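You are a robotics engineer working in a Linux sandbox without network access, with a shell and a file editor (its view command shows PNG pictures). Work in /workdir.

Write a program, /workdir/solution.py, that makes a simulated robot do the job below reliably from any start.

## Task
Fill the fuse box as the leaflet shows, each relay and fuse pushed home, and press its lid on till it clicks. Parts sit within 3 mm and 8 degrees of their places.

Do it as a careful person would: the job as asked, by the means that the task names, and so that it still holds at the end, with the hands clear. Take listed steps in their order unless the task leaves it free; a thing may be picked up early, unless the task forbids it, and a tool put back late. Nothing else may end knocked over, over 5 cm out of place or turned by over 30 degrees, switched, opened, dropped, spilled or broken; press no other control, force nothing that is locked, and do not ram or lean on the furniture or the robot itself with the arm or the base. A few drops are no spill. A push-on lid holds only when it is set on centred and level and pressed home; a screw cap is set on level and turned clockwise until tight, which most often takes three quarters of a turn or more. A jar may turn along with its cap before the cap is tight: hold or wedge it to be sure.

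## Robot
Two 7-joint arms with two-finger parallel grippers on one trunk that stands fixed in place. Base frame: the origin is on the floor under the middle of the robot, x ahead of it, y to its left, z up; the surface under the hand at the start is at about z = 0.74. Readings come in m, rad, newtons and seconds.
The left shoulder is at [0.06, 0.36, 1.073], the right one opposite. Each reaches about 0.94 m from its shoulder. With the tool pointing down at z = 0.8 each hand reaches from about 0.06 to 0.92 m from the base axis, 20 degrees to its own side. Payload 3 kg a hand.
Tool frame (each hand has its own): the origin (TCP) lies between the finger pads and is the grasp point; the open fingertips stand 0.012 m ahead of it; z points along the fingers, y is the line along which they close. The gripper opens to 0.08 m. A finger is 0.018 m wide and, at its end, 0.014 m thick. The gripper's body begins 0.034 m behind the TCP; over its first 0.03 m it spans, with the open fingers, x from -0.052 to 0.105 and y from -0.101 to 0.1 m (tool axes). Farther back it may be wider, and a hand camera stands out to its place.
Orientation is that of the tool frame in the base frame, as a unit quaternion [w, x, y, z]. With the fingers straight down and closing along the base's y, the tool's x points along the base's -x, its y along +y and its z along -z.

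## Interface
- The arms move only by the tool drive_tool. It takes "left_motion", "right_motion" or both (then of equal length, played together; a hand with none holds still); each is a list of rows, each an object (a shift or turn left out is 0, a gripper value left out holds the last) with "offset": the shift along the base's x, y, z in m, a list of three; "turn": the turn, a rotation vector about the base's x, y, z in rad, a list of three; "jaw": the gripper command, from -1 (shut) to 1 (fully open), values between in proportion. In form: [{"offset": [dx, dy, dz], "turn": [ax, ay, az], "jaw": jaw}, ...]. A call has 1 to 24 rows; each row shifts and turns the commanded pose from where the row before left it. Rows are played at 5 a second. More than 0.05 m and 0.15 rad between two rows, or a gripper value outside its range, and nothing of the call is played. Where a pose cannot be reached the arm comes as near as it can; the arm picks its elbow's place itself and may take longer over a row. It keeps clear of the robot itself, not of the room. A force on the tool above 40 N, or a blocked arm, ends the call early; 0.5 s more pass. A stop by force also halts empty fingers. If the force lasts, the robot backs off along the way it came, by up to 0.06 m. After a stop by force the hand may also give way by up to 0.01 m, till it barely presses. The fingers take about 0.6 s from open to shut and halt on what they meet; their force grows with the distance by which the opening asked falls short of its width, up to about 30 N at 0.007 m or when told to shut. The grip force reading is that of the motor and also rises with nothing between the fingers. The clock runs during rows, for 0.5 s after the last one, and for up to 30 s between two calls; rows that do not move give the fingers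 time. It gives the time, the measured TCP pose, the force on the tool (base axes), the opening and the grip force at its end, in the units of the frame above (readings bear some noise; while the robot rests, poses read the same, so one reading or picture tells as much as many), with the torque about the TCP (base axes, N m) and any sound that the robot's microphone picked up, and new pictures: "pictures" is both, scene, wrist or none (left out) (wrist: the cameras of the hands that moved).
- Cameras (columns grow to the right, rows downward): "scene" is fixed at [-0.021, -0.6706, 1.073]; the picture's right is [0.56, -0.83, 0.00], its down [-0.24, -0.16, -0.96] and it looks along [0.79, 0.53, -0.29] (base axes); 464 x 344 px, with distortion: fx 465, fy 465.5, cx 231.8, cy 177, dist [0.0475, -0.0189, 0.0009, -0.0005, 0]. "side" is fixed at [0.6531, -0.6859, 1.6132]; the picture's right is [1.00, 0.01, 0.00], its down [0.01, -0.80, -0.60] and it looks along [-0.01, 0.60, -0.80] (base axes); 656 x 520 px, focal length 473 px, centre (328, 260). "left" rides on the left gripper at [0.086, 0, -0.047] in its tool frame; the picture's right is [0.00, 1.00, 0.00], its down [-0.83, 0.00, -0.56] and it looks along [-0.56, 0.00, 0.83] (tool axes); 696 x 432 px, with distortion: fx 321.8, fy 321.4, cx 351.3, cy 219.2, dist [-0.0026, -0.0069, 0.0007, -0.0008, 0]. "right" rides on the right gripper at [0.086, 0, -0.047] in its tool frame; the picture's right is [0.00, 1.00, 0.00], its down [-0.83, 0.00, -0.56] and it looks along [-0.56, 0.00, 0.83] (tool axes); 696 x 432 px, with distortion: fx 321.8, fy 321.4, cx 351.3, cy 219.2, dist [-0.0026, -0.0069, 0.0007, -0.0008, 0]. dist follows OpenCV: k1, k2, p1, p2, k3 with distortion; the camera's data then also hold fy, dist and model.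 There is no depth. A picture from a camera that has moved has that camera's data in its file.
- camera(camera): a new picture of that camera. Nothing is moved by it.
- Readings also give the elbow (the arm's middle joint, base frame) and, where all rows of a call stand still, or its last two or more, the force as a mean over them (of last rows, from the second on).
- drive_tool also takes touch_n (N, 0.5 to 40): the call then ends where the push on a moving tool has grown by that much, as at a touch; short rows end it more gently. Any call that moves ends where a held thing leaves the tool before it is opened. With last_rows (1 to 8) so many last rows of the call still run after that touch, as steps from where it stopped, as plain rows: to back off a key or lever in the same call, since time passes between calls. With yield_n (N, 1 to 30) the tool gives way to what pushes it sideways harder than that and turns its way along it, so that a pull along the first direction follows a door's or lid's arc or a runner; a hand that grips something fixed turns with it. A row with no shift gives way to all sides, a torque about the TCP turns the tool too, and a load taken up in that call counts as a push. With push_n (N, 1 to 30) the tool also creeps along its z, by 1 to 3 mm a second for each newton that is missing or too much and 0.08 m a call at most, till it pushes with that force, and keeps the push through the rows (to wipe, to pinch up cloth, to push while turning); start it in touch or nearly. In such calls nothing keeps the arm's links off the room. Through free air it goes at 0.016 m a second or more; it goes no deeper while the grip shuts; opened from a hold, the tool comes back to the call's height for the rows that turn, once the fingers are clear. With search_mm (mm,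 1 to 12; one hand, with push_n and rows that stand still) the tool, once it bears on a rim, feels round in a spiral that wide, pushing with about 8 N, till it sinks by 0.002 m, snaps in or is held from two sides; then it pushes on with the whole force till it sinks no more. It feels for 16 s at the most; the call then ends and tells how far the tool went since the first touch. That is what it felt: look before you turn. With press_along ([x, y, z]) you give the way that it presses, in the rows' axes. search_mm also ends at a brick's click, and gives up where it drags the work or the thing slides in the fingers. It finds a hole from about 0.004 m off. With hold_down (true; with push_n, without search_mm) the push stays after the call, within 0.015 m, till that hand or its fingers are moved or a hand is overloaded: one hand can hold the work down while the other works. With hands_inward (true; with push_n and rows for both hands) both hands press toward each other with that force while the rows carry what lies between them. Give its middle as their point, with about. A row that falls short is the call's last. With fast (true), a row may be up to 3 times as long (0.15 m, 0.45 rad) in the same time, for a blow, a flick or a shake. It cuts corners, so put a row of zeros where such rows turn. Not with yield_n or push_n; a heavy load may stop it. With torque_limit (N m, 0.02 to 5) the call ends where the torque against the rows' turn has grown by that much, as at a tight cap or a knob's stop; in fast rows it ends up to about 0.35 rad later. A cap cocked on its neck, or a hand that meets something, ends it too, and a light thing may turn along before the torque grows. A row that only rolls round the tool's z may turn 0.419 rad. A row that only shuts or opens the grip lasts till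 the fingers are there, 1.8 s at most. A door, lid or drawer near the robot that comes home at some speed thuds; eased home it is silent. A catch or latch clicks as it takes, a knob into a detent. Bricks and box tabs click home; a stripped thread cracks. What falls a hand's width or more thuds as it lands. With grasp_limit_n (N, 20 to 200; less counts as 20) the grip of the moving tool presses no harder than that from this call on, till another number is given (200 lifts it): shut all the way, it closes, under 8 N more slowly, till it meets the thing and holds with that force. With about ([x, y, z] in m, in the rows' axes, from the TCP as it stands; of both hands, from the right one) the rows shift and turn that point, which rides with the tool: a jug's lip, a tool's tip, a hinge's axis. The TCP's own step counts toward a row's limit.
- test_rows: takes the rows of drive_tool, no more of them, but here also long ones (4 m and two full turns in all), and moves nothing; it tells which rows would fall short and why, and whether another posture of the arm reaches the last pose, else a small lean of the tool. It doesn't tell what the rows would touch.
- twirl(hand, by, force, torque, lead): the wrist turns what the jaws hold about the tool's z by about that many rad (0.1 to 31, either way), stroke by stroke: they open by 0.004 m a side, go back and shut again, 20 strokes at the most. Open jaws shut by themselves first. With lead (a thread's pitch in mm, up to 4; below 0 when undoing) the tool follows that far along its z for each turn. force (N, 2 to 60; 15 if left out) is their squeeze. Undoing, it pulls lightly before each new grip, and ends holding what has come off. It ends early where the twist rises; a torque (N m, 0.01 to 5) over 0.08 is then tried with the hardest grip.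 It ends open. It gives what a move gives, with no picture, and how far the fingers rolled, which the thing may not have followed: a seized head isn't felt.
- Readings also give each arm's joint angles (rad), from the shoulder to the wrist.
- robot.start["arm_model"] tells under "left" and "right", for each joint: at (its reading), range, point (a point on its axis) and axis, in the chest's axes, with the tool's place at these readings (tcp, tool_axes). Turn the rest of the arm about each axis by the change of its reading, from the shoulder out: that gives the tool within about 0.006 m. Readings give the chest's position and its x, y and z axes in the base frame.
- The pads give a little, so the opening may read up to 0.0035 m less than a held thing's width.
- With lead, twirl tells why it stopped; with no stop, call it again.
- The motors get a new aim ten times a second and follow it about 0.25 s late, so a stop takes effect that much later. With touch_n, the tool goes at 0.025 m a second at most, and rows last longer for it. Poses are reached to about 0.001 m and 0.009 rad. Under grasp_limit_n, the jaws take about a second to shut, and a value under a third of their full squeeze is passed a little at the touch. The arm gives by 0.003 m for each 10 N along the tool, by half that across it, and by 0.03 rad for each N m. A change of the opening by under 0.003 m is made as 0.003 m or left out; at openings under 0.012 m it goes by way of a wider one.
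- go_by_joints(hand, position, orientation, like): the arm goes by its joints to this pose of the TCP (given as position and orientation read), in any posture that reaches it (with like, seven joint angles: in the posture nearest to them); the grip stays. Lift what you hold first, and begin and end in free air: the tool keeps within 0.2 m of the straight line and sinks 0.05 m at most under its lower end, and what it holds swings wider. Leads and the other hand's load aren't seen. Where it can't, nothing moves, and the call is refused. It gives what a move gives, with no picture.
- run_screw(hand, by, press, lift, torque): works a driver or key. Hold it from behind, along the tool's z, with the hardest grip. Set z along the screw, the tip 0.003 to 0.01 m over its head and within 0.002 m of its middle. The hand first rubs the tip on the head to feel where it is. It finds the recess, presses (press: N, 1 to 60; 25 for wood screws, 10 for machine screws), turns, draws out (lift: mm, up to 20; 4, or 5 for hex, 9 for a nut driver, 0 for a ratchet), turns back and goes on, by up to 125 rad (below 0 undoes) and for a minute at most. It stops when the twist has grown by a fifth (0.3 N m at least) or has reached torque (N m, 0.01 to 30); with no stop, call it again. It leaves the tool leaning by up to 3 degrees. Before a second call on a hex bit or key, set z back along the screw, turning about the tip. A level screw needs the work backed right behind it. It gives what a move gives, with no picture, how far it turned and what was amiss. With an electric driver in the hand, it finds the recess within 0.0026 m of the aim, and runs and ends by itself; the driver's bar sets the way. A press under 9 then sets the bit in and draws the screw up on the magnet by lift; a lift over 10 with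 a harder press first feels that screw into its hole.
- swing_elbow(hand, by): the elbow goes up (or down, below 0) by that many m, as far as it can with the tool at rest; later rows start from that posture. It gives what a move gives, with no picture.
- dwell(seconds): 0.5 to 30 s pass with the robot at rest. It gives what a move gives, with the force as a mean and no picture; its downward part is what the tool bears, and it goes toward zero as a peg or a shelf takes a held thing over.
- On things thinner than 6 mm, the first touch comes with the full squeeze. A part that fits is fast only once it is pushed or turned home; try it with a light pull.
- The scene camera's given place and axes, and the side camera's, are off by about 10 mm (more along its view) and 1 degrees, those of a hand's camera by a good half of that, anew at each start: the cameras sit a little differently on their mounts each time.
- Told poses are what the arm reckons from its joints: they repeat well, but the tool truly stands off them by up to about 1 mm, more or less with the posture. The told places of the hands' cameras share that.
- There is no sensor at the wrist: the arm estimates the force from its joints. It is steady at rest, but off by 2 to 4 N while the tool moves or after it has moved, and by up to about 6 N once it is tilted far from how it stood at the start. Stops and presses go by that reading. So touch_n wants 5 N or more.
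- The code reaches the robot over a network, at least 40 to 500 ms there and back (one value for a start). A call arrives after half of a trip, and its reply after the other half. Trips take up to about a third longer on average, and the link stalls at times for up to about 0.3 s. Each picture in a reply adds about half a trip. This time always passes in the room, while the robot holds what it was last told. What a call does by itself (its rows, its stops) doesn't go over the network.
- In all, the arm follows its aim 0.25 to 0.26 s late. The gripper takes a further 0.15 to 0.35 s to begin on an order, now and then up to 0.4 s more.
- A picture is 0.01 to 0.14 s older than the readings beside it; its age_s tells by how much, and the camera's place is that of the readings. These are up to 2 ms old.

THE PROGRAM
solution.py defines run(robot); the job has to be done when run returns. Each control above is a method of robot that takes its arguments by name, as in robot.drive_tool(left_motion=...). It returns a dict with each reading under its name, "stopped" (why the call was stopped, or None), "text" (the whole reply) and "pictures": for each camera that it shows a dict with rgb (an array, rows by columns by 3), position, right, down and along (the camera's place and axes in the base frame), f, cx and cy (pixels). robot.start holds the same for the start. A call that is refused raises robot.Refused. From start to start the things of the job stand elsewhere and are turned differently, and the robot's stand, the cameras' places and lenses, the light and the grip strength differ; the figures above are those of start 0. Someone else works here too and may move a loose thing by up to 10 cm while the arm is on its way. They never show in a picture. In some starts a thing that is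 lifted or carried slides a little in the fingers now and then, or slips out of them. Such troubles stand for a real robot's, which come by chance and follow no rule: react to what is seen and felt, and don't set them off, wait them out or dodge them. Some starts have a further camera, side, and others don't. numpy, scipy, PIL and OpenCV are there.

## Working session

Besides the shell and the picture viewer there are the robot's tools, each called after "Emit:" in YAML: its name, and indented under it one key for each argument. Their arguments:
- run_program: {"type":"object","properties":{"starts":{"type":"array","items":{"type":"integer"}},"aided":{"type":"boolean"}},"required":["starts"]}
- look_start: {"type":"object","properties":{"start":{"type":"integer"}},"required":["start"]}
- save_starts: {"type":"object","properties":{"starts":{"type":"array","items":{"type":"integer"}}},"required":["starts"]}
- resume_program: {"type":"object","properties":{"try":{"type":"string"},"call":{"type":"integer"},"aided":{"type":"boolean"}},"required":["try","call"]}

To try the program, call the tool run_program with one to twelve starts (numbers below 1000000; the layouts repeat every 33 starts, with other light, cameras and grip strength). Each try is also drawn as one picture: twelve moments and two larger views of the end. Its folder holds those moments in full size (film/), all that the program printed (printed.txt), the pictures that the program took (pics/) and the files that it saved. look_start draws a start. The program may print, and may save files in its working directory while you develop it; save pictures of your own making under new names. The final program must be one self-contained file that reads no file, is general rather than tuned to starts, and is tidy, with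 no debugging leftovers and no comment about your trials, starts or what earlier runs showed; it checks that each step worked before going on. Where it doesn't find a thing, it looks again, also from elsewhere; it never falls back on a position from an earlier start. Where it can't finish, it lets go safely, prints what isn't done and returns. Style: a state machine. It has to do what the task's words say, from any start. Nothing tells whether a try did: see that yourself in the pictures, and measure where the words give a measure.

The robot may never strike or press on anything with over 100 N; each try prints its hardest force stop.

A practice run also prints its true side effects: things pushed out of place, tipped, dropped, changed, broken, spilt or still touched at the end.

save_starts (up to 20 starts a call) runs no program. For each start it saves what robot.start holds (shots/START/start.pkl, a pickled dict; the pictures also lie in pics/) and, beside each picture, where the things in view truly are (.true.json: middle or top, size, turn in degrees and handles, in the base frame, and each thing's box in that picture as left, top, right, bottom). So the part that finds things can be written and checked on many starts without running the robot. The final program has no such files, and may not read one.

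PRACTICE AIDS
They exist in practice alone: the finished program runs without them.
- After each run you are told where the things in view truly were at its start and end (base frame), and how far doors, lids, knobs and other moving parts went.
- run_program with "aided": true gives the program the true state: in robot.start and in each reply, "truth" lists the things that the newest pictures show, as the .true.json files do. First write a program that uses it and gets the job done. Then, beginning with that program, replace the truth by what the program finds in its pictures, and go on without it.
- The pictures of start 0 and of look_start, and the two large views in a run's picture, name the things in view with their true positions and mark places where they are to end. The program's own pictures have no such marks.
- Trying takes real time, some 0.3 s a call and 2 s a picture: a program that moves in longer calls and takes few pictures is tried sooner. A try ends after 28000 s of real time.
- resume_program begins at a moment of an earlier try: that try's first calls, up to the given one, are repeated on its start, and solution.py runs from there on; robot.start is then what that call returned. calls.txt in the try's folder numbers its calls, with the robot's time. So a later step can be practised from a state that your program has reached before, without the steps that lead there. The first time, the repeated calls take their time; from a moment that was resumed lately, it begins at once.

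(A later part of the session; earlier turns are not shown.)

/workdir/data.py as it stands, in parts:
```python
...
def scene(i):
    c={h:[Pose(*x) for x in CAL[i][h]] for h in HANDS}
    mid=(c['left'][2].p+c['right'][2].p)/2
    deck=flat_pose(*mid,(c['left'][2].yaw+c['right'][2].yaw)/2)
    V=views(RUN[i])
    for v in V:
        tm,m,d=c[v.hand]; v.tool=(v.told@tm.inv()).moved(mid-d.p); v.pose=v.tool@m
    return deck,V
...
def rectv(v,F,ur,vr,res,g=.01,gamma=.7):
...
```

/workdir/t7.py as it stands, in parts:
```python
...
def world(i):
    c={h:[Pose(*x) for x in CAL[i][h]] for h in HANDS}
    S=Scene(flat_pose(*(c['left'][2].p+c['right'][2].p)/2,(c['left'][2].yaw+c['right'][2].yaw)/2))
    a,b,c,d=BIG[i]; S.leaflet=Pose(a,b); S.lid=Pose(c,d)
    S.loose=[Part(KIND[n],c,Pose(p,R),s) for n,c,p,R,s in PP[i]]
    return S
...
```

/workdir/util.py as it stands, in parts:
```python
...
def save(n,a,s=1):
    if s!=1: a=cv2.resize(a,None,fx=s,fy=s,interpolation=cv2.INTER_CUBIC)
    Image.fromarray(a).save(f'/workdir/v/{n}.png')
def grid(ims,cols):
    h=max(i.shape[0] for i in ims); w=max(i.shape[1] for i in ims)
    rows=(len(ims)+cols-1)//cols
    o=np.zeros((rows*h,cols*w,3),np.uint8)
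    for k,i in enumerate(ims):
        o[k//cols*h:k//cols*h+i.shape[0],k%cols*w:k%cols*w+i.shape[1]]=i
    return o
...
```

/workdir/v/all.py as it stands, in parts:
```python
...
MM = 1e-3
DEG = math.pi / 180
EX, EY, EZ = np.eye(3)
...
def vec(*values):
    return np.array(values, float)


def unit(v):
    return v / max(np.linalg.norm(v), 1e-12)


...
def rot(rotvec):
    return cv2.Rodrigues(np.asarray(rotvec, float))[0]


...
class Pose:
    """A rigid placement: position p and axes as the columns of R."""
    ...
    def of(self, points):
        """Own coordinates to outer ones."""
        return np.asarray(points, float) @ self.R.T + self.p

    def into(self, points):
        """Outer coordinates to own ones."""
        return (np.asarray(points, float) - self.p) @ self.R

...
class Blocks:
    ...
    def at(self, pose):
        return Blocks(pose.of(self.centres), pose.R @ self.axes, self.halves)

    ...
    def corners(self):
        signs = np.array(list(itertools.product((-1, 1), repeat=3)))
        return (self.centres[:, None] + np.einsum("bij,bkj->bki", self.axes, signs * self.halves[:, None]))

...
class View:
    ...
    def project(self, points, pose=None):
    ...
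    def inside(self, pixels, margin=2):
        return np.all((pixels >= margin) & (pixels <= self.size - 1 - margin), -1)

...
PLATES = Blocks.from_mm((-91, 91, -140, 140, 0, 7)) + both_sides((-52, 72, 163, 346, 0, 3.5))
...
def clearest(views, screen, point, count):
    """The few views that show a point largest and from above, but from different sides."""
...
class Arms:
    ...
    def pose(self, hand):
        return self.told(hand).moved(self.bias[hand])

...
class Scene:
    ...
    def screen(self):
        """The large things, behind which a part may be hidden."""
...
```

```bash
cd /workdir && cat src/h_job.py
```

```text
# ------------------------------------------------------- the state machine

class State(Enum):
    FIND_BOX = auto()
    CALIBRATE = auto()
    SURVEY = auto()
    CHOOSE = auto()
    SEARCH = auto()
    APPROACH = auto()
    PICK = auto()
    PUT_DOWN = auto()
    HAND_OVER = auto()
    INSERT = auto()
    PRESS = auto()
    INSPECT = auto()
    RECOVER = auto()
    LEAVE = auto()
    DONE = auto()


HOVER = 0.06
NO_LOAD = Blocks.join([])
PARKED = {hand: Pose((0.37, 0.6 * SIDE[hand], 0.98), pointing_down(-SIDE[hand] * 20 * DEG)) for hand in HANDS}


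class Job:
    """Each state is a method of the same name that does one step, checks it and names the next state."""

    def __init__(self, robot):
        self.arms, self.scene = Arms(robot), None
        self.views, self.tries = [], Counter()
        self.socket = self.part = self.grasp = self.lost_at = None
        self.holder = self.held = None
        self.given_up = set()

    def run(self, state=State.FIND_BOX):
        while state is not State.DONE:
            log('==', state.name, self.arms.reading['clock'], self.socket)  #dev
            checkpoint(self, state)  #dev
            try:
                state = getattr(self, state.name.lower())()
            except Interrupted:
                say('INTERRUPTED', state.name, NCALL[0], str(self.arms.reading['stopped'])[:90])  #dev
                state = State.RECOVER

    def again(self, what, limit):
        """Counts a try at something and tells whether it is still within the limit."""
        self.tries[what] += 1
        return self.tries[what] <= limit

    # Moving about

    def load(self, hand):
        return self.part.kind.bulk.at(self.held) if hand == self.holder else NO_LOAD

    def travel(self, hand, goal, opening=None):
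        other = OTHER[hand]
        obstacles = (self.scene.obstacles(self.part if self.holder else None)
                     + hand_blocks(self.arms.aim(other), self.arms.opening(other), self.load(other)))
        widest = max(self.arms.opening(hand), opening or 0)
        route = plan_route(hand, self.arms.aim(hand), goal, widest, self.load(hand), obstacles, self.scene.deck)
        self.arms.go(hand, *route, opening=opening)

    def park(self, hand):
        if np.linalg.norm(self.arms.aim(hand).p - PARKED[hand].p) > 0.02:
            self.travel(hand, PARKED[hand])
        if self.arms.twist(hand) > 0.8:
            self.arms.unwind(hand)

    def send(self, hand, goal, opening=None):
        """Takes a hand somewhere once the other one is out of the way."""
        self.park(OTHER[hand])
        if self.arms.twist(hand) > 1.4 and hand != self.holder:
            self.park(hand)
        self.travel(hand, goal, opening)

    def look_from(self, hand, pose, opening=None):
        self.arms.go(hand, pulled_in(hand, pose), opening=opening)
        self.views.append(self.arms.look(hand))
        return self.views[-1]

    # Getting to know the bench

    def find_box(self):
        if not self.again("box", 3):
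            return State.LEAVE
        pitch, yaw = ((12, 25), (0, 35), (20, 10))[self.tries["box"] - 1]
        self.arms.follow({hand: [Pose((0.42, 0.2 * SIDE[hand], 1.06), pointing_down(-SIDE[hand] * yaw * DEG, pitch * DEG))]
                          for hand in HANDS})
        self.views = [self.arms.look(hand) for hand in HANDS]
        score, _, deck = max((rough_box(view, (0.63, 0, 0.79), (0.15, 0.25)) for view in self.views), key=lambda m: m[0])
        self.scene = Scene(deck)
        log('box', score, deck.p)  #dev
        return State.CALIBRATE if score > 0.12 else State.FIND_BOX

    def calibrate(self):
        """Each hand looks over its half of the bench, and at the box from five sides."""
        rough, solved = self.scene.deck, {}
        self.arms.follow({hand: [PARKED[hand]] for hand in HANDS})
        for hand in HANDS:
            side, sightings = SIDE[hand], []
            for x, y, z, yaw, pitch in ((-0.22, 0.33, 0.3, 0, 0), (-0.02, 0.36, 0.28, -90, -25),
                                        (-0.02, 0.1, 0.28, -90, -25), (-0.24, 0.13, 0.26, 0, -20)):
                axes = pointing_down(yaw * side * DEG, pitch * DEG)
                self.look_from(hand, Pose(rough.p + vec(x, y * side, z) - axes @ TOLD_MOUNT.p, axes))
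            for yaw, pitch, roll, opening in ((0, 5, 0, 0.08), (40, -15, 0, 0.05), (-45, -10, -20, 0.05),
                                              (-90, 10, 0, 0.08), (-90, -20, 0, 0.08)):
                axes = pointing_down(yaw * side * DEG, pitch * DEG) @ rot(EX * roll * side * DEG)
                view = self.look_from(hand, aimed_at(rough.p, axes, 0.21), opening)
                _, guess, deck = rough_box(view, rough.p, (0.04, 0.04))
                camera = camera_over_deck(view, guess)
                if camera:
                    sightings.append((view, camera))
            self.arms.go(hand, self.arms.aim(hand).moved(EZ * 0.05), PARKED[hand])
            if len(sightings) < 3:
                return State.FIND_BOX
            solved[hand] = solve_mount(sightings, deck)
        decks = [deck for _, _, deck in solved.values()]
        self.scene = Scene(flat_pose(*np.mean([deck.p for deck in decks], 0), np.mean([deck.yaw for deck in decks])))
        for hand, (told_mount, mount, deck) in solved.items():
            self.arms.mounting[hand] = told_mount, mount, self.scene.deck.p - deck.p
            self.arms.bias[hand] = self.scene.deck.p - deck.p
        for view in self.views:
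            view.place(*self.arms.mounting[view.hand])
        log('deck', self.scene.deck.p, self.scene.deck.yaw, self.arms.bias)  #dev
        return State.SURVEY

    def survey(self):
        scene = self.scene
        for x, y, yaw in ((0.05, -0.3, 0), (0.1, -0.45, 45)):
            axes = pointing_down(yaw * DEG)
            self.look_from("right", Pose(scene.deck.p + vec(x, y, 0.25) - axes @ TOLD_MOUNT.p, axes))
        scene.leaflet = find_leaflet(self.views, scene.bench, scene.screen())
        lid = rough_lid(self.views, scene.bench, scene.screen() + PLATES.at(scene.bench))
        scene.lid = lid and fit_lid(lid, self.views, scene.screen())
        scene.loose = find_parts(self.views, scene.bench, scene.screen(), (-0.35, 0.44), (-0.6, 0.6), SOCKETS, [])
        log('parts', len(scene.loose), scene.leaflet is not None, scene.lid is not None)  #dev
        return State.CHOOSE

    # The parts

    def open_sockets(self):
        return [socket for socket in SOCKETS if socket not in self.scene.seated and socket not in self.given_up]

    def plan(self, hands=HANDS):
        return plan_pick(self.part, givers_for(self.socket, self.scene.deck), self.scene.obstacles(self.part), hands)

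    def choose(self):
        """Picks a socket of the leaflet's present step, and a part for it."""
        sockets = self.open_sockets()
        if not sockets:
            return State.INSPECT
        self.socket, options = sockets[0], []
        if not self.again(self.socket, 8):
            self.given_up.add(self.socket)
            return State.CHOOSE
        for self.part in [part for part in self.scene.loose if part.suits(self.socket)]:
            grasp = self.plan()
            if grasp:
                options.append((grasp.cost + 10 * (not grasp.direct) + len(self.part.views) * 0.01, self.part, grasp))
        if not options:
            log('NO GRASP')  #dev
            self.given_up.add(self.socket)
            return State.CHOOSE
        _, self.part, self.grasp = min(options, key=lambda item: item[0])
        return State.APPROACH

    def search(self):
        scene = self.scene
        hand = min(HANDS, key=lambda h: np.linalg.norm(self.lost_at - SHOULDER[h]))
        self.views = []
        for yaw, pitch in ((0, -10), (-60, -15)):
            self.send(hand, pulled_in(hand, aimed_at(self.lost_at, pointing_down(SIDE[hand] * yaw * DEG, pitch * DEG), 0.3)), FULL_OPENING)
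            self.views.append(self.arms.look(hand))
        x, y, _ = scene.bench.into(self.lost_at)
        scene.loose += find_parts(self.views, scene.bench, scene.screen(), (x - 0.2, x + 0.2), (y - 0.2, y + 0.2),
                                  self.open_sockets(), scene.loose)
        return State.CHOOSE

    def lose_part(self, place):
        if self.part in self.scene.loose:
            self.scene.loose.remove(self.part)
        self.lost_at, self.holder = vec(*place[:2], self.scene.bench.p[2]), None
        return State.SEARCH

    def approach(self):
        """Stands the hand over the part and makes sure of it with a close look."""
        scene, part = self.scene, self.part
        for _ in range(2):
            planned = self.grasp
            self.send(planned.hand, planned.pose.moved(EZ * HOVER), planned.opening)
            seen = find_again(part, self.arms.look(planned.hand), scene.bench, scene.screen() + scene.parts_but(part))
            if seen is None:
                return self.lose_part(part.middle)
            log('seen %.2f' % seen.score, (seen.middle - part.middle) / MM, rotvec_of(seen.pose.R @ part.pose.R.T) / DEG, seen.middle)  #dev
            part.pose, part.views = seen.pose, seen.views
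            self.grasp = self.plan([planned.hand])
            if self.grasp is None or planned.direct and not self.grasp.direct:
                return State.CHOOSE
            if np.linalg.norm(self.grasp.pose.p - planned.pose.p) < 15 * MM:
                break
        return State.PICK

    def descend(self, hand, goal, opening):
        """Goes down onto a grasp. Tells whether the fingers got there."""
        self.travel(hand, goal.moved(EZ * (HOVER - 15 * MM)), opening)
        self.arms.go(hand, goal.moved(EZ * 30 * MM))
        drift = self.arms.pose(hand).p - self.arms.aim(hand).p
        goal = goal.moved(-drift * (1, 1, 0))
        self.arms.follow({hand: [goal]}, step=4 * MM, touch_n=8)
        log('descend', (self.arms.pose(hand).p - goal.p) / MM, drift / MM, self.arms.reading['stopped'])  #dev
        return self.arms.pose(hand).p[2] - goal.p[2] < 3.5 * MM

    def pick(self):
        grasp, part, hand = self.grasp, self.part, self.grasp.hand
        log('grasp', hand, grasp.direct, '%.1f' % grasp.cost, grasp.width, grasp.opening, np.array(lean_and_yaw(hand, grasp.pose)[0]) / DEG)  #dev
        arrived = self.descend(hand, grasp.pose, grasp.opening)
        if arrived and self.arms.set_opening(hand, 0) > 6 * MM:
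            self.holder, self.held = hand, between_pads(part.kind, self.arms.pose(hand).inv() @ part.pose)
            self.arms.go(hand, self.arms.aim(hand).moved(EZ * 10 * MM), self.arms.aim(hand).moved(EZ * HOVER), step=0.02)
            if self.arms.opening(hand) < 6 * MM:
                return self.lose_part(part.middle)
            fits = abs(self.arms.opening(hand) - grasp.width) < 3 * MM
            return State.HAND_OVER if grasp.direct and fits else State.PUT_DOWN
        self.arms.set_opening(hand, grasp.opening)
        self.arms.rise(hand, HOVER)
        part.views = []
        return State.CHOOSE

    def put_down(self):
        """Lays the held part on the free mat in front of the box."""
        hand, part = self.holder, self.part
        opening = min(self.arms.opening(hand) + 10 * MM, FULL_OPENING)
        pose = plan_put_down(hand, self.arms.aim(hand), part, self.held, opening,
                             givers_for(self.socket, self.scene.deck), self.scene)
        self.send(hand, pose.moved(EZ * HOVER))
        self.arms.go(hand, pose.moved(EZ * 12 * MM))
        self.arms.follow({hand: [pose]}, step=2 * MM, touch_n=6)
        log('put', pose.p, (self.arms.pose(hand).p - pose.p) / MM, self.arms.reading['stopped'])  #dev
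        part.pose, part.views, self.holder = self.arms.pose(hand) @ self.held, [], None
        self.arms.set_opening(hand, opening)
        self.arms.rise(hand, HOVER)
        return State.CHOOSE

    def check_hold(self, spread):
        """Measures how the part sits between the fingers. Tells whether it showed."""
        held, score = fit_held(self.part, self.held, self.arms.look(self.holder), spread)
        log('held %.2f' % score, (held.of(self.part.kind.middle) - self.held.of(self.part.kind.middle)) / MM, rotvec_of(held.R @ self.held.R.T) / DEG, self.arms.opening(self.holder))  #dev
        keep('held', self, held)  #dev
        if score > 0.4:
            self.held = between_pads(self.part.kind, held)
        return score > 0.4

    def hand_over(self):
        giver, kind, deck = self.holder, self.part.kind, self.scene.deck
        taker = OTHER[giver]
        self.send(giver, Pose(deck.p * (1, 0, 1) + vec(-0.19, 0, 0.06), pointing_down(-SIDE[giver] * 90 * DEG)))
        plan = self.check_hold((2, 0.5, 1.5, 0, 4, 0)) and plan_handover(giver, kind, self.held, deck)
        if not plan:
            return State.PUT_DOWN
        offer, take, taken = plan
        self.arms.go(giver, offer)
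        take = self.arms.pose(giver) @ offer.inv() @ take
        self.travel(taker, take @ Pose(-EZ * 0.06), kind.size[0] + 8 * MM)
        self.arms.go(taker, take @ Pose(-EZ * 18 * MM))
        drift = self.arms.pose(taker).p - self.arms.aim(taker).p
        touched = self.arms.follow({taker: [take.moved(-drift)]}, step=4 * MM, touch_n=8)
        log('take', take.into(self.arms.pose(taker).p) / MM, drift / MM, touched)  #dev
        if touched or abs(self.arms.set_opening(taker, 0) - kind.size[0]) > 2 * MM:
            self.arms.set_opening(taker, kind.size[0] + 8 * MM)
            self.arms.go(taker, take @ Pose(-EZ * 0.06))
            return State.PUT_DOWN
        self.arms.set_opening(giver, self.arms.opening(giver) + 12 * MM)
        self.holder, self.held = taker, taken
        self.arms.go(taker, take @ Pose(-EZ * 0.045))
        self.arms.go(giver, offer.moved(vec(0, 0.12 * SIDE[giver], 0.05)))
        return State.INSERT

    def insert(self):
        hand, part, arms = self.holder, self.part, self.arms
        kind, deck = part.kind, self.scene.deck
        axes = inserting_axes(hand, deck)
        self.send(hand, Pose(vec(deck.p[0] - 0.17, 0.03 * SIDE[hand], deck.p[2] + 0.08), axes))
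        if not self.check_hold((1.2, 0.5, 1.5, 0, 3, 0)):
            return State.PUT_DOWN
        seat = deck @ self.socket.place
        home = max((pose @ self.held.inv() for pose in kind.equals(seat)), key=lambda pose: np.trace(pose.R.T @ axes))
        home = home.moved(dev_offset(self))  #dev
        above = kind.contact_mm * MM + 3 * MM
        self.travel(hand, home.moved(EZ * 0.055))
        arms.go(hand, home.moved(EZ * above))
        arms.look(hand)  #dev
        keep('hover', self, self.held)  #dev
        home = home.moved(-(arms.pose(hand).p - arms.aim(hand).p) * (1, 1, 0))
        clicks, depth = arms.clicks, above
        while arms.clicks == clicks and arms.force(hand)[2] < 31 and depth > -20 * MM:
            depth -= 3 * MM
            stopped = arms.follow({hand: [home.moved(EZ * depth)]}, step=1.5 * MM)
            log('  push %.0f' % (depth / MM), (arms.pose(hand).p - home.p) / MM, arms.force(hand), arms.clicks - clicks, stopped)  #dev
            if stopped:
                break
        arms.go(hand, arms.pose(hand))
        arms.set_opening(hand, kind.size[0] + 4 * MM)
        self.holder, part.pose = None, seat
        self.scene.loose.remove(part)
        self.scene.seated[self.socket] = part
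        arms.rise(hand, HOVER)
        say('SEAT', self.socket, arms.clicks - clicks)  #dev
        return State.CHOOSE

    def inspect(self):
        return State.LEAVE

    def recover(self):
        if not self.again("recover", 20):
            return State.LEAVE
        if self.holder and self.arms.opening(self.holder) < 6 * MM:
            return self.lose_part(self.arms.pose(self.holder).p)
        for hand in HANDS:
            self.arms.follow({hand: [self.arms.pose(hand).moved(EZ * 0.03)]})
        return State.PUT_DOWN if self.holder else State.CHOOSE

    def leave(self):
        for hand in HANDS:
            self.park(hand)
        return State.DONE


def run(robot):
    Job(robot).run()
```

View /workdir/start0/pics/000_side.png

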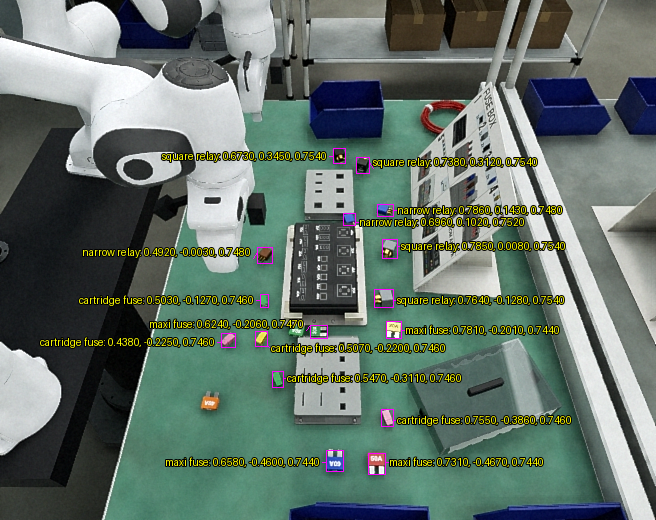

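```bash
cd /workdir && ls v runs | head -120; cat dv.py data.py viz.py kv.py lg.py t7.py t8.py
```

```text
runs:
003_start0
004_start0
005_start0
005_start1
005_start2
005_start3
006_start0
007_start0
007_start6
008_start1
008_start10
008_start11
008_start12
008_start13
008_start2
008_start3
008_start4
008_start5
008_start7
008_start8
008_start9
009_start14
009_start15
009_start16
009_start17
009_start18
009_start19
009_start20
009_start21
009_start22
009_start23
009_start24
009_start25
010_start26
010_start27
010_start28
010_start29
010_start30
010_start31
010_start32
011_start30
012_start28
012_start30

v:
a.png
all.py
b.png
g0.png
g1.png
g2.png
r0.png
s0.png
sd0.png
sd1.png
sd2.png
import sys,glob,pickle,importlib,os
sys.path.insert(0,'/workdir')
import util
from util import save,grid
from tr import truth
SRC=sorted(glob.glob('/workdir/src/[a-z]_*.py'))
exec(compile('\n'.join(open(f).read() for f in SRC),'/workdir/v/all.py','exec'))
open('/workdir/v/all.py','w').write('\n'.join(open(f).read() for f in SRC))
np.set_printoptions(suppress=True,linewidth=200,precision=3)
def thaw(d):
    v=View.__new__(View); v.__dict__.update(d); v.__dict__.pop('_grey',0); v.tool=Pose(*d['tool']); v.pose=v.tool@TOLD_MOUNT if d.get('pose') is None else Pose(*d['pose']); v.told=d.get('told') and Pose(*d['told']) or v.tool@TOLD_MOUNT; return v
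def views(run): return [thaw(d) for d in pickle.load(open(f'/workdir/runs/{run}/views.pkl','rb'))]
def up(im): return np.ascontiguousarray(im[::-1,::-1])
from cal_all import *
CAL=pickle.load(open('/workdir/cal.pkl','rb'))
def scene(i):
    c={h:[Pose(*x) for x in CAL[i][h]] for h in HANDS}
    mid=(c['left'][2].p+c['right'][2].p)/2
    deck=flat_pose(*mid,(c['left'][2].yaw+c['right'][2].yaw)/2)
    V=views(RUN[i])
    for v in V:
        tm,m,d=c[v.hand]; v.tool=(v.told@tm.inv()).moved(mid-d.p); v.pose=v.tool@m
    return deck,V
TOP=np.array([[0,-1,0],[-1,0,0],[0,0,-1.]])
def rectv(v,F,ur,vr,res,g=.01,gamma=.7):
    a,b=np.meshgrid(np.arange(*ur,res),np.arange(*vr,res))
    px=v.project(F.of(np.stack([a,b,0*a],-1)))
    im=sample(v.rgb,px)*v.inside(px)[...,None]; im=(255*(im/255.)**gamma).astype(np.uint8)
    if g:
      for k in np.arange(np.ceil(ur[0]/g),ur[1]/g):
        c=min(int(round((k*g-ur[0])/res)),im.shape[1]-1); im[::6,c]=(255,0,0); cv2.putText(im,str(int(round(k*g*1e3))),(c+1,12),0,.35,(255,255,0))
      for k in np.arange(np.ceil(vr[0]/g),vr[1]/g):
        c=min(int(round((k*g-vr[0])/res)),im.shape[0]-1); im[c,::6]=(255,0,0); cv2.putText(im,str(int(round(k*g*1e3))),(1,c-1),0,.35,(255,255,0))
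    return im
def tri(pairs):
    A=np.zeros((3,3));b=np.zeros(3)
    for v,p in pairs:
        r=unit(v.rays(vec(*p))); M=np.eye(3)-np.outer(r,r); A+=M; b+=M@v.pose.p
    return np.linalg.solve(A,b)
def unup(p): return (695-p[0],431-p[1])
from data import *
def draw(shape,pose,sight,size=120,zoom=2,colours=None,centre=None,gamma=.6):
    v=sight[0]
    c=v.project(pose.of(shape.blocks.centres[0]) if centre is None else centre)
    M=np.array([[-zoom,0,zoom*c[0]+size*zoom/2],[0,-zoom,zoom*c[1]+size*zoom/2]])
    im=cv2.warpAffine((255*(np.clip(v.colour,0,255)/255)**gamma).astype(np.uint8),M,(int(size*zoom),)*2,flags=cv2.INTER_CUBIC)
    C=Contour(shape,colours or ['red']*len(shape.blocks),pose,*sight)
    for p,r in zip(C.pixels,C.rim):
        q=M@np.r_[p,1]; cv2.circle(im,(int(q[0]*8),int(q[1]*8)),8,(255,0,255) if r else (255,255,255),-1,cv2.LINE_AA,3)
    return im
KIND={k.name:k for k in (SQUARE,NARROW,CARTRIDGE,MAXI)}
from viz import *
def kept(run):
    out=[]
    with open(f'runs/{run}/kept.pkl','rb') as f:
        while True:
            try: d=pickle.load(f)
            except EOFError: break
            v=View.__new__(View); v.__dict__.update(d['view'])
            for k in('tool','pose','told'): setattr(v,k,Pose(*getattr(v,k)))
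            d['view']=v; d['pose']=d['pose'] and Pose(*d['pose']); d['deck']=Pose(*d['deck']); d['kind']=KIND.get(d['kind']); out.append(d)
    return out
def show_held(d,size=200,zoom=1.3,pose=None):
    v=d['view']; k=d['kind']; P=v.tool@(pose or d['pose'])
    im=draw(k.shape,P,(v,fingers(v.opening+1.5*MM).at(v.tool)),size,zoom,k.colours(d['colour']),centre=P.p+P.R[:,2]*.005)
    cv2.putText(im,'%d %s'%(d['call'],d['tag']),(3,12),0,.4,(255,255,0)); return im
if __name__=='__main__':
    K=[d for d in kept(sys.argv[1]) if d['tag'] in sys.argv[2].split(',')]
    K=K[slice(*[int(a) if a else None for a in sys.argv[3].split(':')])]
    save('a',grid([show_held(d) for d in K],int(sys.argv[4]) if len(sys.argv)>4 else 5))
import sys,re,numpy as np
for run in sys.argv[1:]:
    L=open(f'runs/{run}/log.txt').read().split('\n'); P=[]; held=[]; take=''
    for l in L:
        if l.startswith('held'): held.append(l[5:])
        if l.startswith('take'): take=l
        if l.startswith('  push'): P.append([float(x) for x in re.findall(r'-?\d+\.?\d*',l)[:8]])
        if l.startswith('SEAT'):
            A=np.array(P); h=[float(x) for x in re.findall(r'-?\d+\.?\d*',held[-1])]
            print(' '.join(l.split()[1:3])[:13].ljust(13),l[-1],'h%.2f x%4.1f y%4.1f z%4.1f p%4.1f'%(h[0],h[1],h[2],h[3],h[5]),'|',' '.join('%.0f/%.0f'%(a[3],a[6]) for a in A),'| xy %.1f %.1f F %.0f %.0f'%(*A[-1,1:3],*A[-1,4:6])); P=[]
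from t4 import *
PP=pickle.load(open('parts.pkl','rb')); BIG=pickle.load(open('big.pkl','rb'))
def world(i):
    c={h:[Pose(*x) for x in CAL[i][h]] for h in HANDS}
    S=Scene(flat_pose(*(c['left'][2].p+c['right'][2].p)/2,(c['left'][2].yaw+c['right'][2].yaw)/2))
    a,b,c,d=BIG[i]; S.leaflet=Pose(a,b); S.lid=Pose(c,d)
    S.loose=[Part(KIND[n],c,Pose(p,R),s) for n,c,p,R,s in PP[i]]
    return S
def one(i):
    S=world(i); t0=time.time(); out=[]; nd=0
    for so in SOCKETS:
        gv=givers_for(so,S.deck)
        opts=[(plan_pick(p,gv,S.obstacles(p)),p) for p in S.loose if p.suits(so)]
        g,p=min(opts,key=lambda o:1e9 if o[0] is None else o[0].cost+(0 if o[0].direct else 100))
        xy=tuple(((p.middle-S.deck.p)[:2]/MM).round().astype(int).tolist())
        if not gv: out.append('NOGIVER')
        if g is None: out.append('NONE %s%s'%(p.kind.name[:3],xy))
        elif g.direct: nd+=1
        elif g.cost>7: out.append('%s%s %.0f'%(p.kind.name[:3],xy,g.cost))
        S.loose.remove(p); S.seated[so]=Part(p.kind,p.colour,S.deck@so.place,1)
    print(i,'direct',nd,'%.0fs'%(time.time()-t0),'; '.join(out),flush=True)
if __name__=='__main__':
  from multiprocessing import Pool
  Pool(2).map(one,[int(a) for a in sys.argv[1:]] or range(33),1)
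from t7 import *
def one(i):
    S=world(i); out=[]
    for p in S.loose:
        g=plan_pick(p,HANDS,S.obstacles(p))
        if g: continue
        xy=tuple(((p.middle-S.deck.p)[:2]/MM).round().astype(int).tolist())
        keep=S.loose; S.loose=[]; g=plan_pick(p,HANDS,S.obstacles(p)); S.loose=keep
        if g: out.append('P:%s%s'%(p.kind.name[:3],xy)); continue
        g=plan_pick(p,HANDS,MAT.at(S.bench))
        low=(p.bulk.corners()[...,2].min()-S.bench.p[2])/MM
        out.append('%s:%s%s y%.0f t%.0f z%.1f'%('O' if g else 'R',p.kind.name[:3],xy,math.atan2(p.pose.R[1,2],p.pose.R[0,2])/DEG,math.acos(np.abs(p.pose.R[2]).max())/DEG,low))
    if out: print(i,'(%.0f,%.0f)'%tuple(S.deck.p[:2]/MM),'; '.join(out),flush=True)
if __name__=='__main__':
  from multiprocessing import Pool
  Pool(2).map(one,[int(a) for a in sys.argv[1:]] or range(33),1)
```

```bash
cd /workdir && export OMP_NUM_THREADS=1 OPENBLAS_NUM_THREADS=1 && cat > t12.py <<'E'
from t7 import *
best=[]
for i in (0,1,2,3,5,8):
    deck,V=scene(i); S=world(i)
    F=S.leaflet@Pose(R=rot(EY*21*DEG))@Pose((0,0,0.31),np.array([[0,0,1],[-1,0,0],[0,-1,0.]]))
    for k,v in enumerate(V):
        pts=F.of([(u,w,0) for u in np.linspace(-.2,.2,5) for w in np.linspace(0.02,.29,5)])
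        s=v.inside(v.project(pts)).mean()*(v.pose.into(pts)[:,2].min()>0)
        best.append((s/np.linalg.norm(v.pose.p-F.of((0,.15,0))),i,k,v,F))
best.sort(key=lambda b:-b[0])
print([b[:3] for b in best[:4]])
save('a',np.vstack([rectv(b[3],b[4],(-.22,.22),(0,.32),.0005,0,.9) for b in best[:1]]))
E
python t12.py; cat util.py | head -40; head -c 1500 runs/012_start30/calls.txt; ls runs/012_start30 runs/003_start0
```

```text
[(np.float64(1.8923314739026356), 5, 0), (np.float64(1.3558237531089379), 2, 0), (np.float64(1.336928485710165), 5, 2), (np.float64(1.310224732240756), 3, 0)]
import pickle, json, glob, numpy as np, cv2
from PIL import Image
def start(i): return pickle.load(open(f'/workdir/shots/{i}/start.pkl','rb'))
def save(n,a,s=1):
    if s!=1: a=cv2.resize(a,None,fx=s,fy=s,interpolation=cv2.INTER_CUBIC)
    Image.fromarray(a).save(f'/workdir/v/{n}.png')
def grid(ims,cols):
    h=max(i.shape[0] for i in ims); w=max(i.shape[1] for i in ims)
    rows=(len(ims)+cols-1)//cols
    o=np.zeros((rows*h,cols*w,3),np.uint8)
    for k,i in enumerate(ims):
        o[k//cols*h:k//cols*h+i.shape[0],k%cols*w:k%cols*w+i.shape[1]]=i
    return o
from scipy.spatial.transform import Rotation as Rot
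def qmat(q): return Rot.from_quat([q[1],q[2],q[3],q[0]]).as_matrix()
def proj(s,P):
    R=np.array([s['right'],s['down'],s['along']]); q=(P-s['position'])@R.T
    x,y=q[...,0]/q[...,2],q[...,1]/q[...,2]
    k1,k2,p1,p2,k3=s.get('dist',np.zeros(5)); r=x*x+y*y; g=1+k1*r+k2*r*r+k3*r**3
    return np.stack([s['f']*(x*g+2*p1*x*y+p2*(r+2*x*x))+s['cx'],s.get('fy',s['f'])*(y*g+p1*(r+2*y*y)+2*p2*x*y)+s['cy']],-1)
def rect(s,O,U,V,ur,vr,res,grid_=None):
    u=np.arange(ur[0],ur[1],res); v=np.arange(vr[0],vr[1],res)
    P=np.array(O)+u[None,:,None]*np.array(U)+v[:,None,None]*np.array(V)
    m=proj(s,P).astype(np.float32)
    im=cv2.remap(s['rgb'],m[...,0],m[...,1],cv2.INTER_CUBIC)
    if grid_:
        for a in np.arange(np.ceil(ur[0]/grid_),ur[1]/grid_):
            c=int(round((a*grid_-ur[0])/res)); im[::3,min(c,im.shape[1]-1)]=(255,0,0) if a else (0,255,0); cv2.putText(im,str(int(round(a*grid_*1000))),(c+2,12),0,.4,(255,255,0))
        for a in np.arange(np.ceil(vr[0]/grid_),vr[1]/grid_):
            c=int(round((a*grid_-vr[0])/res)); im[min(c,im.shape[0]-1),::3]=(255,0,0) if a else (0,255,0); cv2.putText(im,str(int(round(a*grid_*1000))),(2,c-2),0,.4,(255,255,0))
    return im
1 2.6 s drive_tool
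2 2.7 s camera
3 2.9 s camera
4 8.2 s drive_tool
5 10.6 s drive_tool
6 10.7 s camera
7 14.1 s drive_tool
8 14.3 s camera
9 16.2 s drive_tool
10 16.3 s camera
11 19.6 s drive_tool
12 19.7 s camera
13 21.4 s drive_tool
14 21.6 s camera
15 24.1 s drive_tool
16 24.2 s camera
17 27.8 s drive_tool
18 27.9 s camera
19 30.5 s drive_tool
20 30.6 s camera
21 32.7 s drive_tool
22 32.8 s camera
23 38.4 s drive_tool
24 40.5 s drive_tool
25 40.6 s camera
26 44.0 s drive_tool
27 44.1 s camera
28 46.0 s drive_tool
29 46.1 s camera
30 49.4 s drive_tool
31 49.6 s camera
32 51.3 s drive_tool
33 51.4 s camera
34 53.8 s drive_tool
35 54.0 s camera
36 57.5 s drive_tool
37 57.6 s camera
38 60.2 s drive_tool
39 60.3 s camera
40 62.4 s drive_tool
41 62.5 s camera
42 66.6 s drive_tool
43 69.9 s drive_tool
44 70.1 s camera
45 73.0 s drive_tool
46 73.1 s camera
47 95.7 s drive_tool
48 99.7 s drive_tool
49 99.8 s camera
50 102.1 s drive_tool
51 102.9 s drive_tool
52 105.2 s drive_tool
53 106.4 s drive_tool
54 107.9 s drive_tool
55 111.5 s drive_tool
56 111.6 s camera
57 114.5 s drive_tool
58 117.8 s drive_tool
59 118.6 s drive_tool
60 121.0 s drive_tool
61 122.3 s drive_tool
62 124.0 s drive_tool
63 125.1 s drive_tool
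64 126.5 s drive_tool
65 129.5 s drive_tool
66 134.7 s go_by_joints
67 138.1 s drive_tool
68 138.2 s camera
69 139.9 s drive_tool
70 140.9 s drive_tool
71 141.1 s camera
72 142.4 s drive_tool
73 143.6 s drive_tool
74 144.8 s drive_tool
75 146.1 s drive_tool
76 147.3 s driruns/003_start0:
calls.txt
film
film.png
pics
printed.txt
shots.pkl
solution.py

runs/012_start30:
calls.txt
film
film.png
kept.pkl
log.txt
pics
printed.txt
solution.py
```

View /workdir/v/a.png

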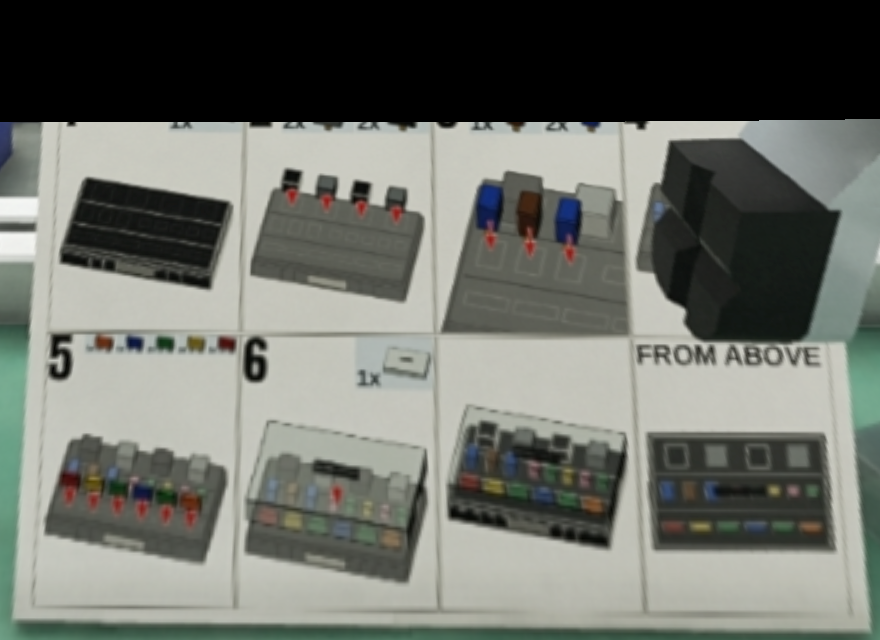

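```bash
cd /workdir && export OMP_NUM_THREADS=1 OPENBLAS_NUM_THREADS=1 && cat > t12.py <<'E'
from t7 import *
ims=[]
for i in range(33):
    deck,V=scene(i); S=world(i); best=[]
    F=S.leaflet@Pose(R=rot(EY*21*DEG))@Pose((0,0,0.31),np.array([[0,0,1],[-1,0,0],[0,-1,0.]]))
    for k,v in enumerate(V):
        pts=F.of([(u,w,0) for u in np.linspace(.1,.2,5) for w in np.linspace(0.21,.28,5)])
        s=v.inside(v.project(pts)).mean()*(v.pose.into(pts)[:,2].min()>0)
        c=F.of((.15,.25,0)); w=v.pose.p-c
        best.append((s**4*abs(unit(w)@F.R[:,2])/np.linalg.norm(w),i,k,v,F))
    b=max(best,key=lambda b:b[0])
    ims.append(rectv(b[3],b[4],(.09,.22),(.2,.3),.0007,0,.7))
save('a',grid(ims,6))
E
python t12.py
```

```text
(no output)
```

View /workdir/v/a.png

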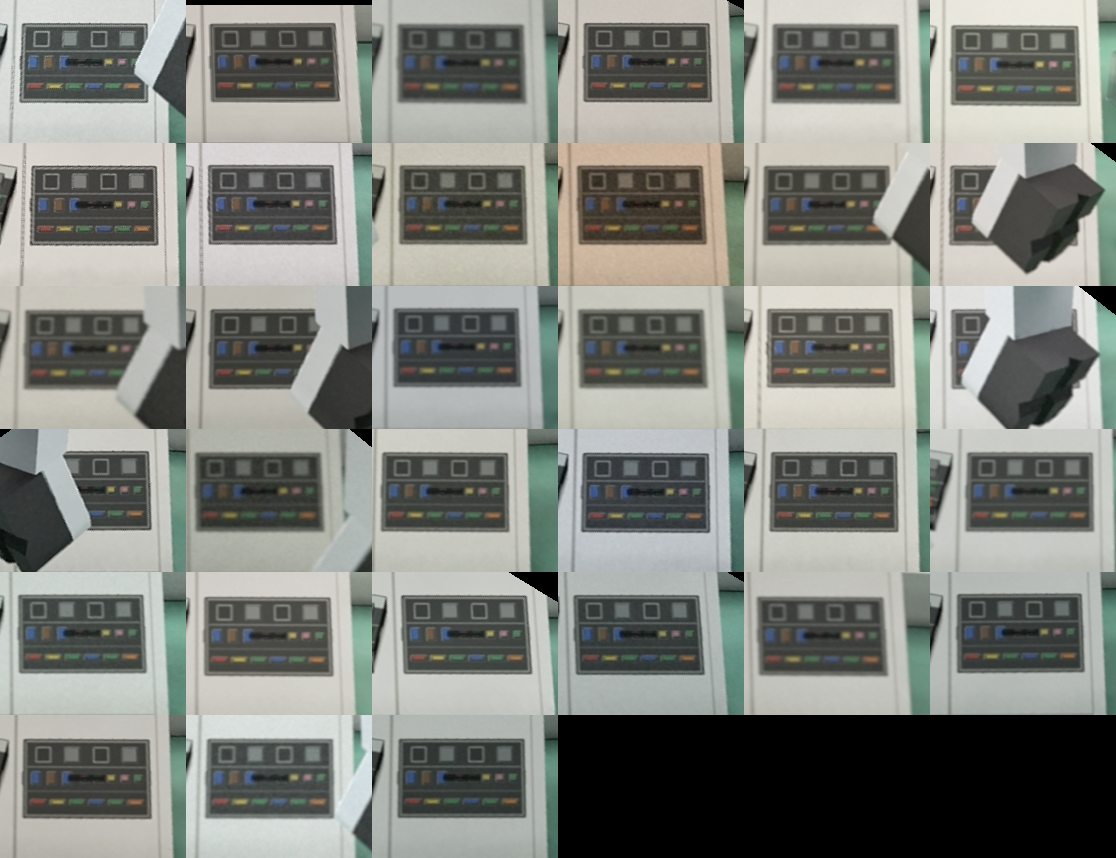

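```bash
cd /workdir && export OMP_NUM_THREADS=1 OPENBLAS_NUM_THREADS=1 && grep -n -B6 -A4 "left the tool" runs/012_start28/log.txt | cut -c1-220; time python t8.py
```

```text
235-      #180 l 1 t351 [444.1 158.6 788.7] F [-1.200 -0.500 0.300] w40.3 q [0.7, 0.3, -0.2, 2.6, 0.2, 0.2, -2.0]  
236-      #181 l 8 t353 [447.3 157.7 759.3] F [-0.100 0.0 0.600] w40.3 q [0.7, 0.4, -0.1, 2.6, 0.3, 0.2, -2.0]  
237-descend [-0.937 1.142 -0.196] [-2.1 1.021 -0.796] None
238-      #182 l 1 t354 [447.2 157.8 758.4] F [-0.200 -0.200 -0.200] w27.6 q [0.7, 0.4, -0.1, 2.6, 0.3, 0.2, -2.0]  
239-      #183 l 4 t356 [446.4 157.8 818.5] F [-0.400 -0.200 0.200] w20.5 q [0.7, 0.2, -0.2, 2.6, 0.2, 0.3, -1.9]  
240-== PUT_DOWN 355.9 grey square relay (socket at 44, -81 mm)
241:      #184 l 1 t357 [445.3 156.1 818.8] F [-0.800 -1.000 0.400] w0.0 q [0.7, 0.2, -0.2, 2.6, 0.1, 0.3, -1.9] stopped in row 1 (left hand): the held thing left the tool; the commanded pose is now the measured one 
242:INTERRUPTED PUT_DOWN 184 stopped in row 1 (left hand): the held thing left the tool; the commanded pose is now the 
243-== RECOVER 356.8 grey square relay (socket at 44, -81 mm)
244-== SEARCH 356.8 grey square relay (socket at 44, -81 mm)
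245-      #185 l 18 t361 [423.6 156.1 964.7] F [-1.000 1.100 0.400] w79.6 q [0.7, -0.2, -0.2, 2.5, 0.1, 0.9, 0.5]  
246-      #187 l 9 t364 [444.9 159.2 965.6] F [-0.900 0.400 -0.600] w79.6 q [0.8, -0.1, -0.2, 2.4, -0.2, 1.0, -0.4]  
--
969-      #677 r 1 t1203 [460.2 0.606 881.7] F [-0.300 1.9 1.400] w40.1 q [-0.6, 0.8, 1.2, 2.5, 0.4, -0.0, -1.6]  
970-      #678 l 1 t1204 [459.9 53.0 919.9] F [-0.200 -0.900 1.000] w8.4 q [-0.2, 0.1, 0.8, 2.5, 1.4, 0.6, -0.7]  
971-      #679 r 3 t1205 [459.7 -119.6 931.3] F [0.0 2.6 1.300] w40.1 q [-1.3, 0.7, 1.6, 2.7, 0.4, 0.3, -1.7]  
972-== INSERT 1205.1 blue maxi fuse (socket at -44, -18 mm)
973-      #680 r 12 t1208 [369.6 -599.4 980.7] F [-0.300 1.8 1.300] w40.1 q [-2.7, 0.8, 2.0, 2.6, -0.8, 1.1, -0.4]  
974-unwind right [-0.454, -0.342, -0.215, 2.688, -0.098, 0.792, -0.934] [-0.216 0.206 -0.016] None
975:      #681 l 14 t1215 [461.5 46.5 906.0] F [0.400 -1.000 1.300] w0.0 q [-0.1, 0.2, 0.7, 2.5, 1.1, 0.4, -0.8] stopped in row 4 (left hand): the held thing left the tool; the commanded pose is now the measured one thud
976:INTERRUPTED INSERT 681 stopped in row 4 (left hand): the held thing left the tool; the commanded pose is now the 
977-== RECOVER 1215.3 blue maxi fuse (socket at -44, -18 mm)
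978-== SEARCH 1215.3 blue maxi fuse (socket at -44, -18 mm)
979-      #682 l 6 t1217 [438.9 47.2 963.8] F [-2.6 0.400 -1.400] w79.6 q [0.0, 0.1, 0.6, 2.3, 0.1, 0.9, 0.6]  
980-      #684 l 9 t1220 [460.6 48.5 964.6] F [-0.400 -0.400 -0.900] w79.6 q [0.1, 0.2, 0.7, 2.1, -0.2, 1.1, -0.2]  
0 (635,-51) P:max(-17, -156); P:max(-56, -156)
1 (635,100) P:car(-29, -151)
4 (635,-50) O:car(-6, -154) y-64 t32 z1.2; O:max(148, -90) y-178 t0 z0.0
5 (585,-50) P:car(17, -150)
6 (585,0) P:car(57, -150); P:max(147, -29)
9 (635,-50) O:max(133, -431) y-108 t0 z0.0
10 (685,-51) O:max(136, 35) y126 t0 z0.0
11 (586,-100) O:car(248, -151) y112 t0 z0.0
12 (585,-100) O:car(27, -345) y-14 t10 z3.4
13 (585,-50) P:max(-71, -154)
15 (586,50) O:max(83, -160) y-119 t11 z-0.3
14 (585,0) O:car(256, -145) y92 t0 z0.0; O:car(-71, -178) y-107 t2 z0.5
17 (685,50) O:max(144, 65) y90 t0 z0.0; O:car(174, -142) y-125 t0 z0.0
18 (685,-100) O:car(125, -18) y99 t0 z0.0
22 (685,50) O:car(104, -86) y-141 t0 z-1.1
21 (685,-100) P:car(-81, -158)
25 (635,-50) P:max(132, -40); P:car(128, -11)
29 (585,50) O:max(232, -149) y63 t0 z0.0
32 (585,50) O:car(-7, -359) y-28 t14 z-0.1; O:max(280, -146) y84 t0 z0.0
31 (585,-50) P:car(91, -277)
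real	0m29.319s
user	0m57.615s
sys	0m0.104s
```

```bash
cd /workdir && export OMP_NUM_THREADS=1 OPENBLAS_NUM_THREADS=1 && cat > t13.py <<'E'
from t7 import *
C=[(0,-17,-156),(1,-29,-151),(4,-6,-154),(4,148,-90),(5,17,-150),(6,57,-150),(6,147,-29),(9,133,-431),(10,136,35),(11,248,-151),(12,27,-345),(13,-71,-154),(15,83,-160),(14,256,-145),(14,-71,-178),(17,144,65),(17,174,-142),(18,125,-18),(22,104,-86),(21,-81,-158),(25,132,-40),(29,232,-149),(32,-7,-359),(32,280,-146),(31,91,-277)]
ims=[]
for i,x,y in C:
    deck,V=scene(i); S=world(i); p=S.deck.p+vec(x,y,-45)*MM
    v=clearest(V,S.screen(),p,1)[0][0]
    F=Pose(p,TOP)
    im=rectv(v,F,(-.08,.08),(-.08,.08),.0007,0,.7)
    O=S.screen()+PLATES.at(S.bench)
    for c in O.corners():
        q=(F.into(c)[:,:2]+.08)/.0007
        cv2.polylines(im,[cv2.convexHull(q.astype(np.int32))],True,(255,0,255),1)
    cv2.putText(im,'%d (%d,%d)'%(i,x,y),(3,12),0,.45,(255,255,0)); ims.append(im)
save('a',grid(ims,5))
E
python t13.py
```

```text
(no output)
```

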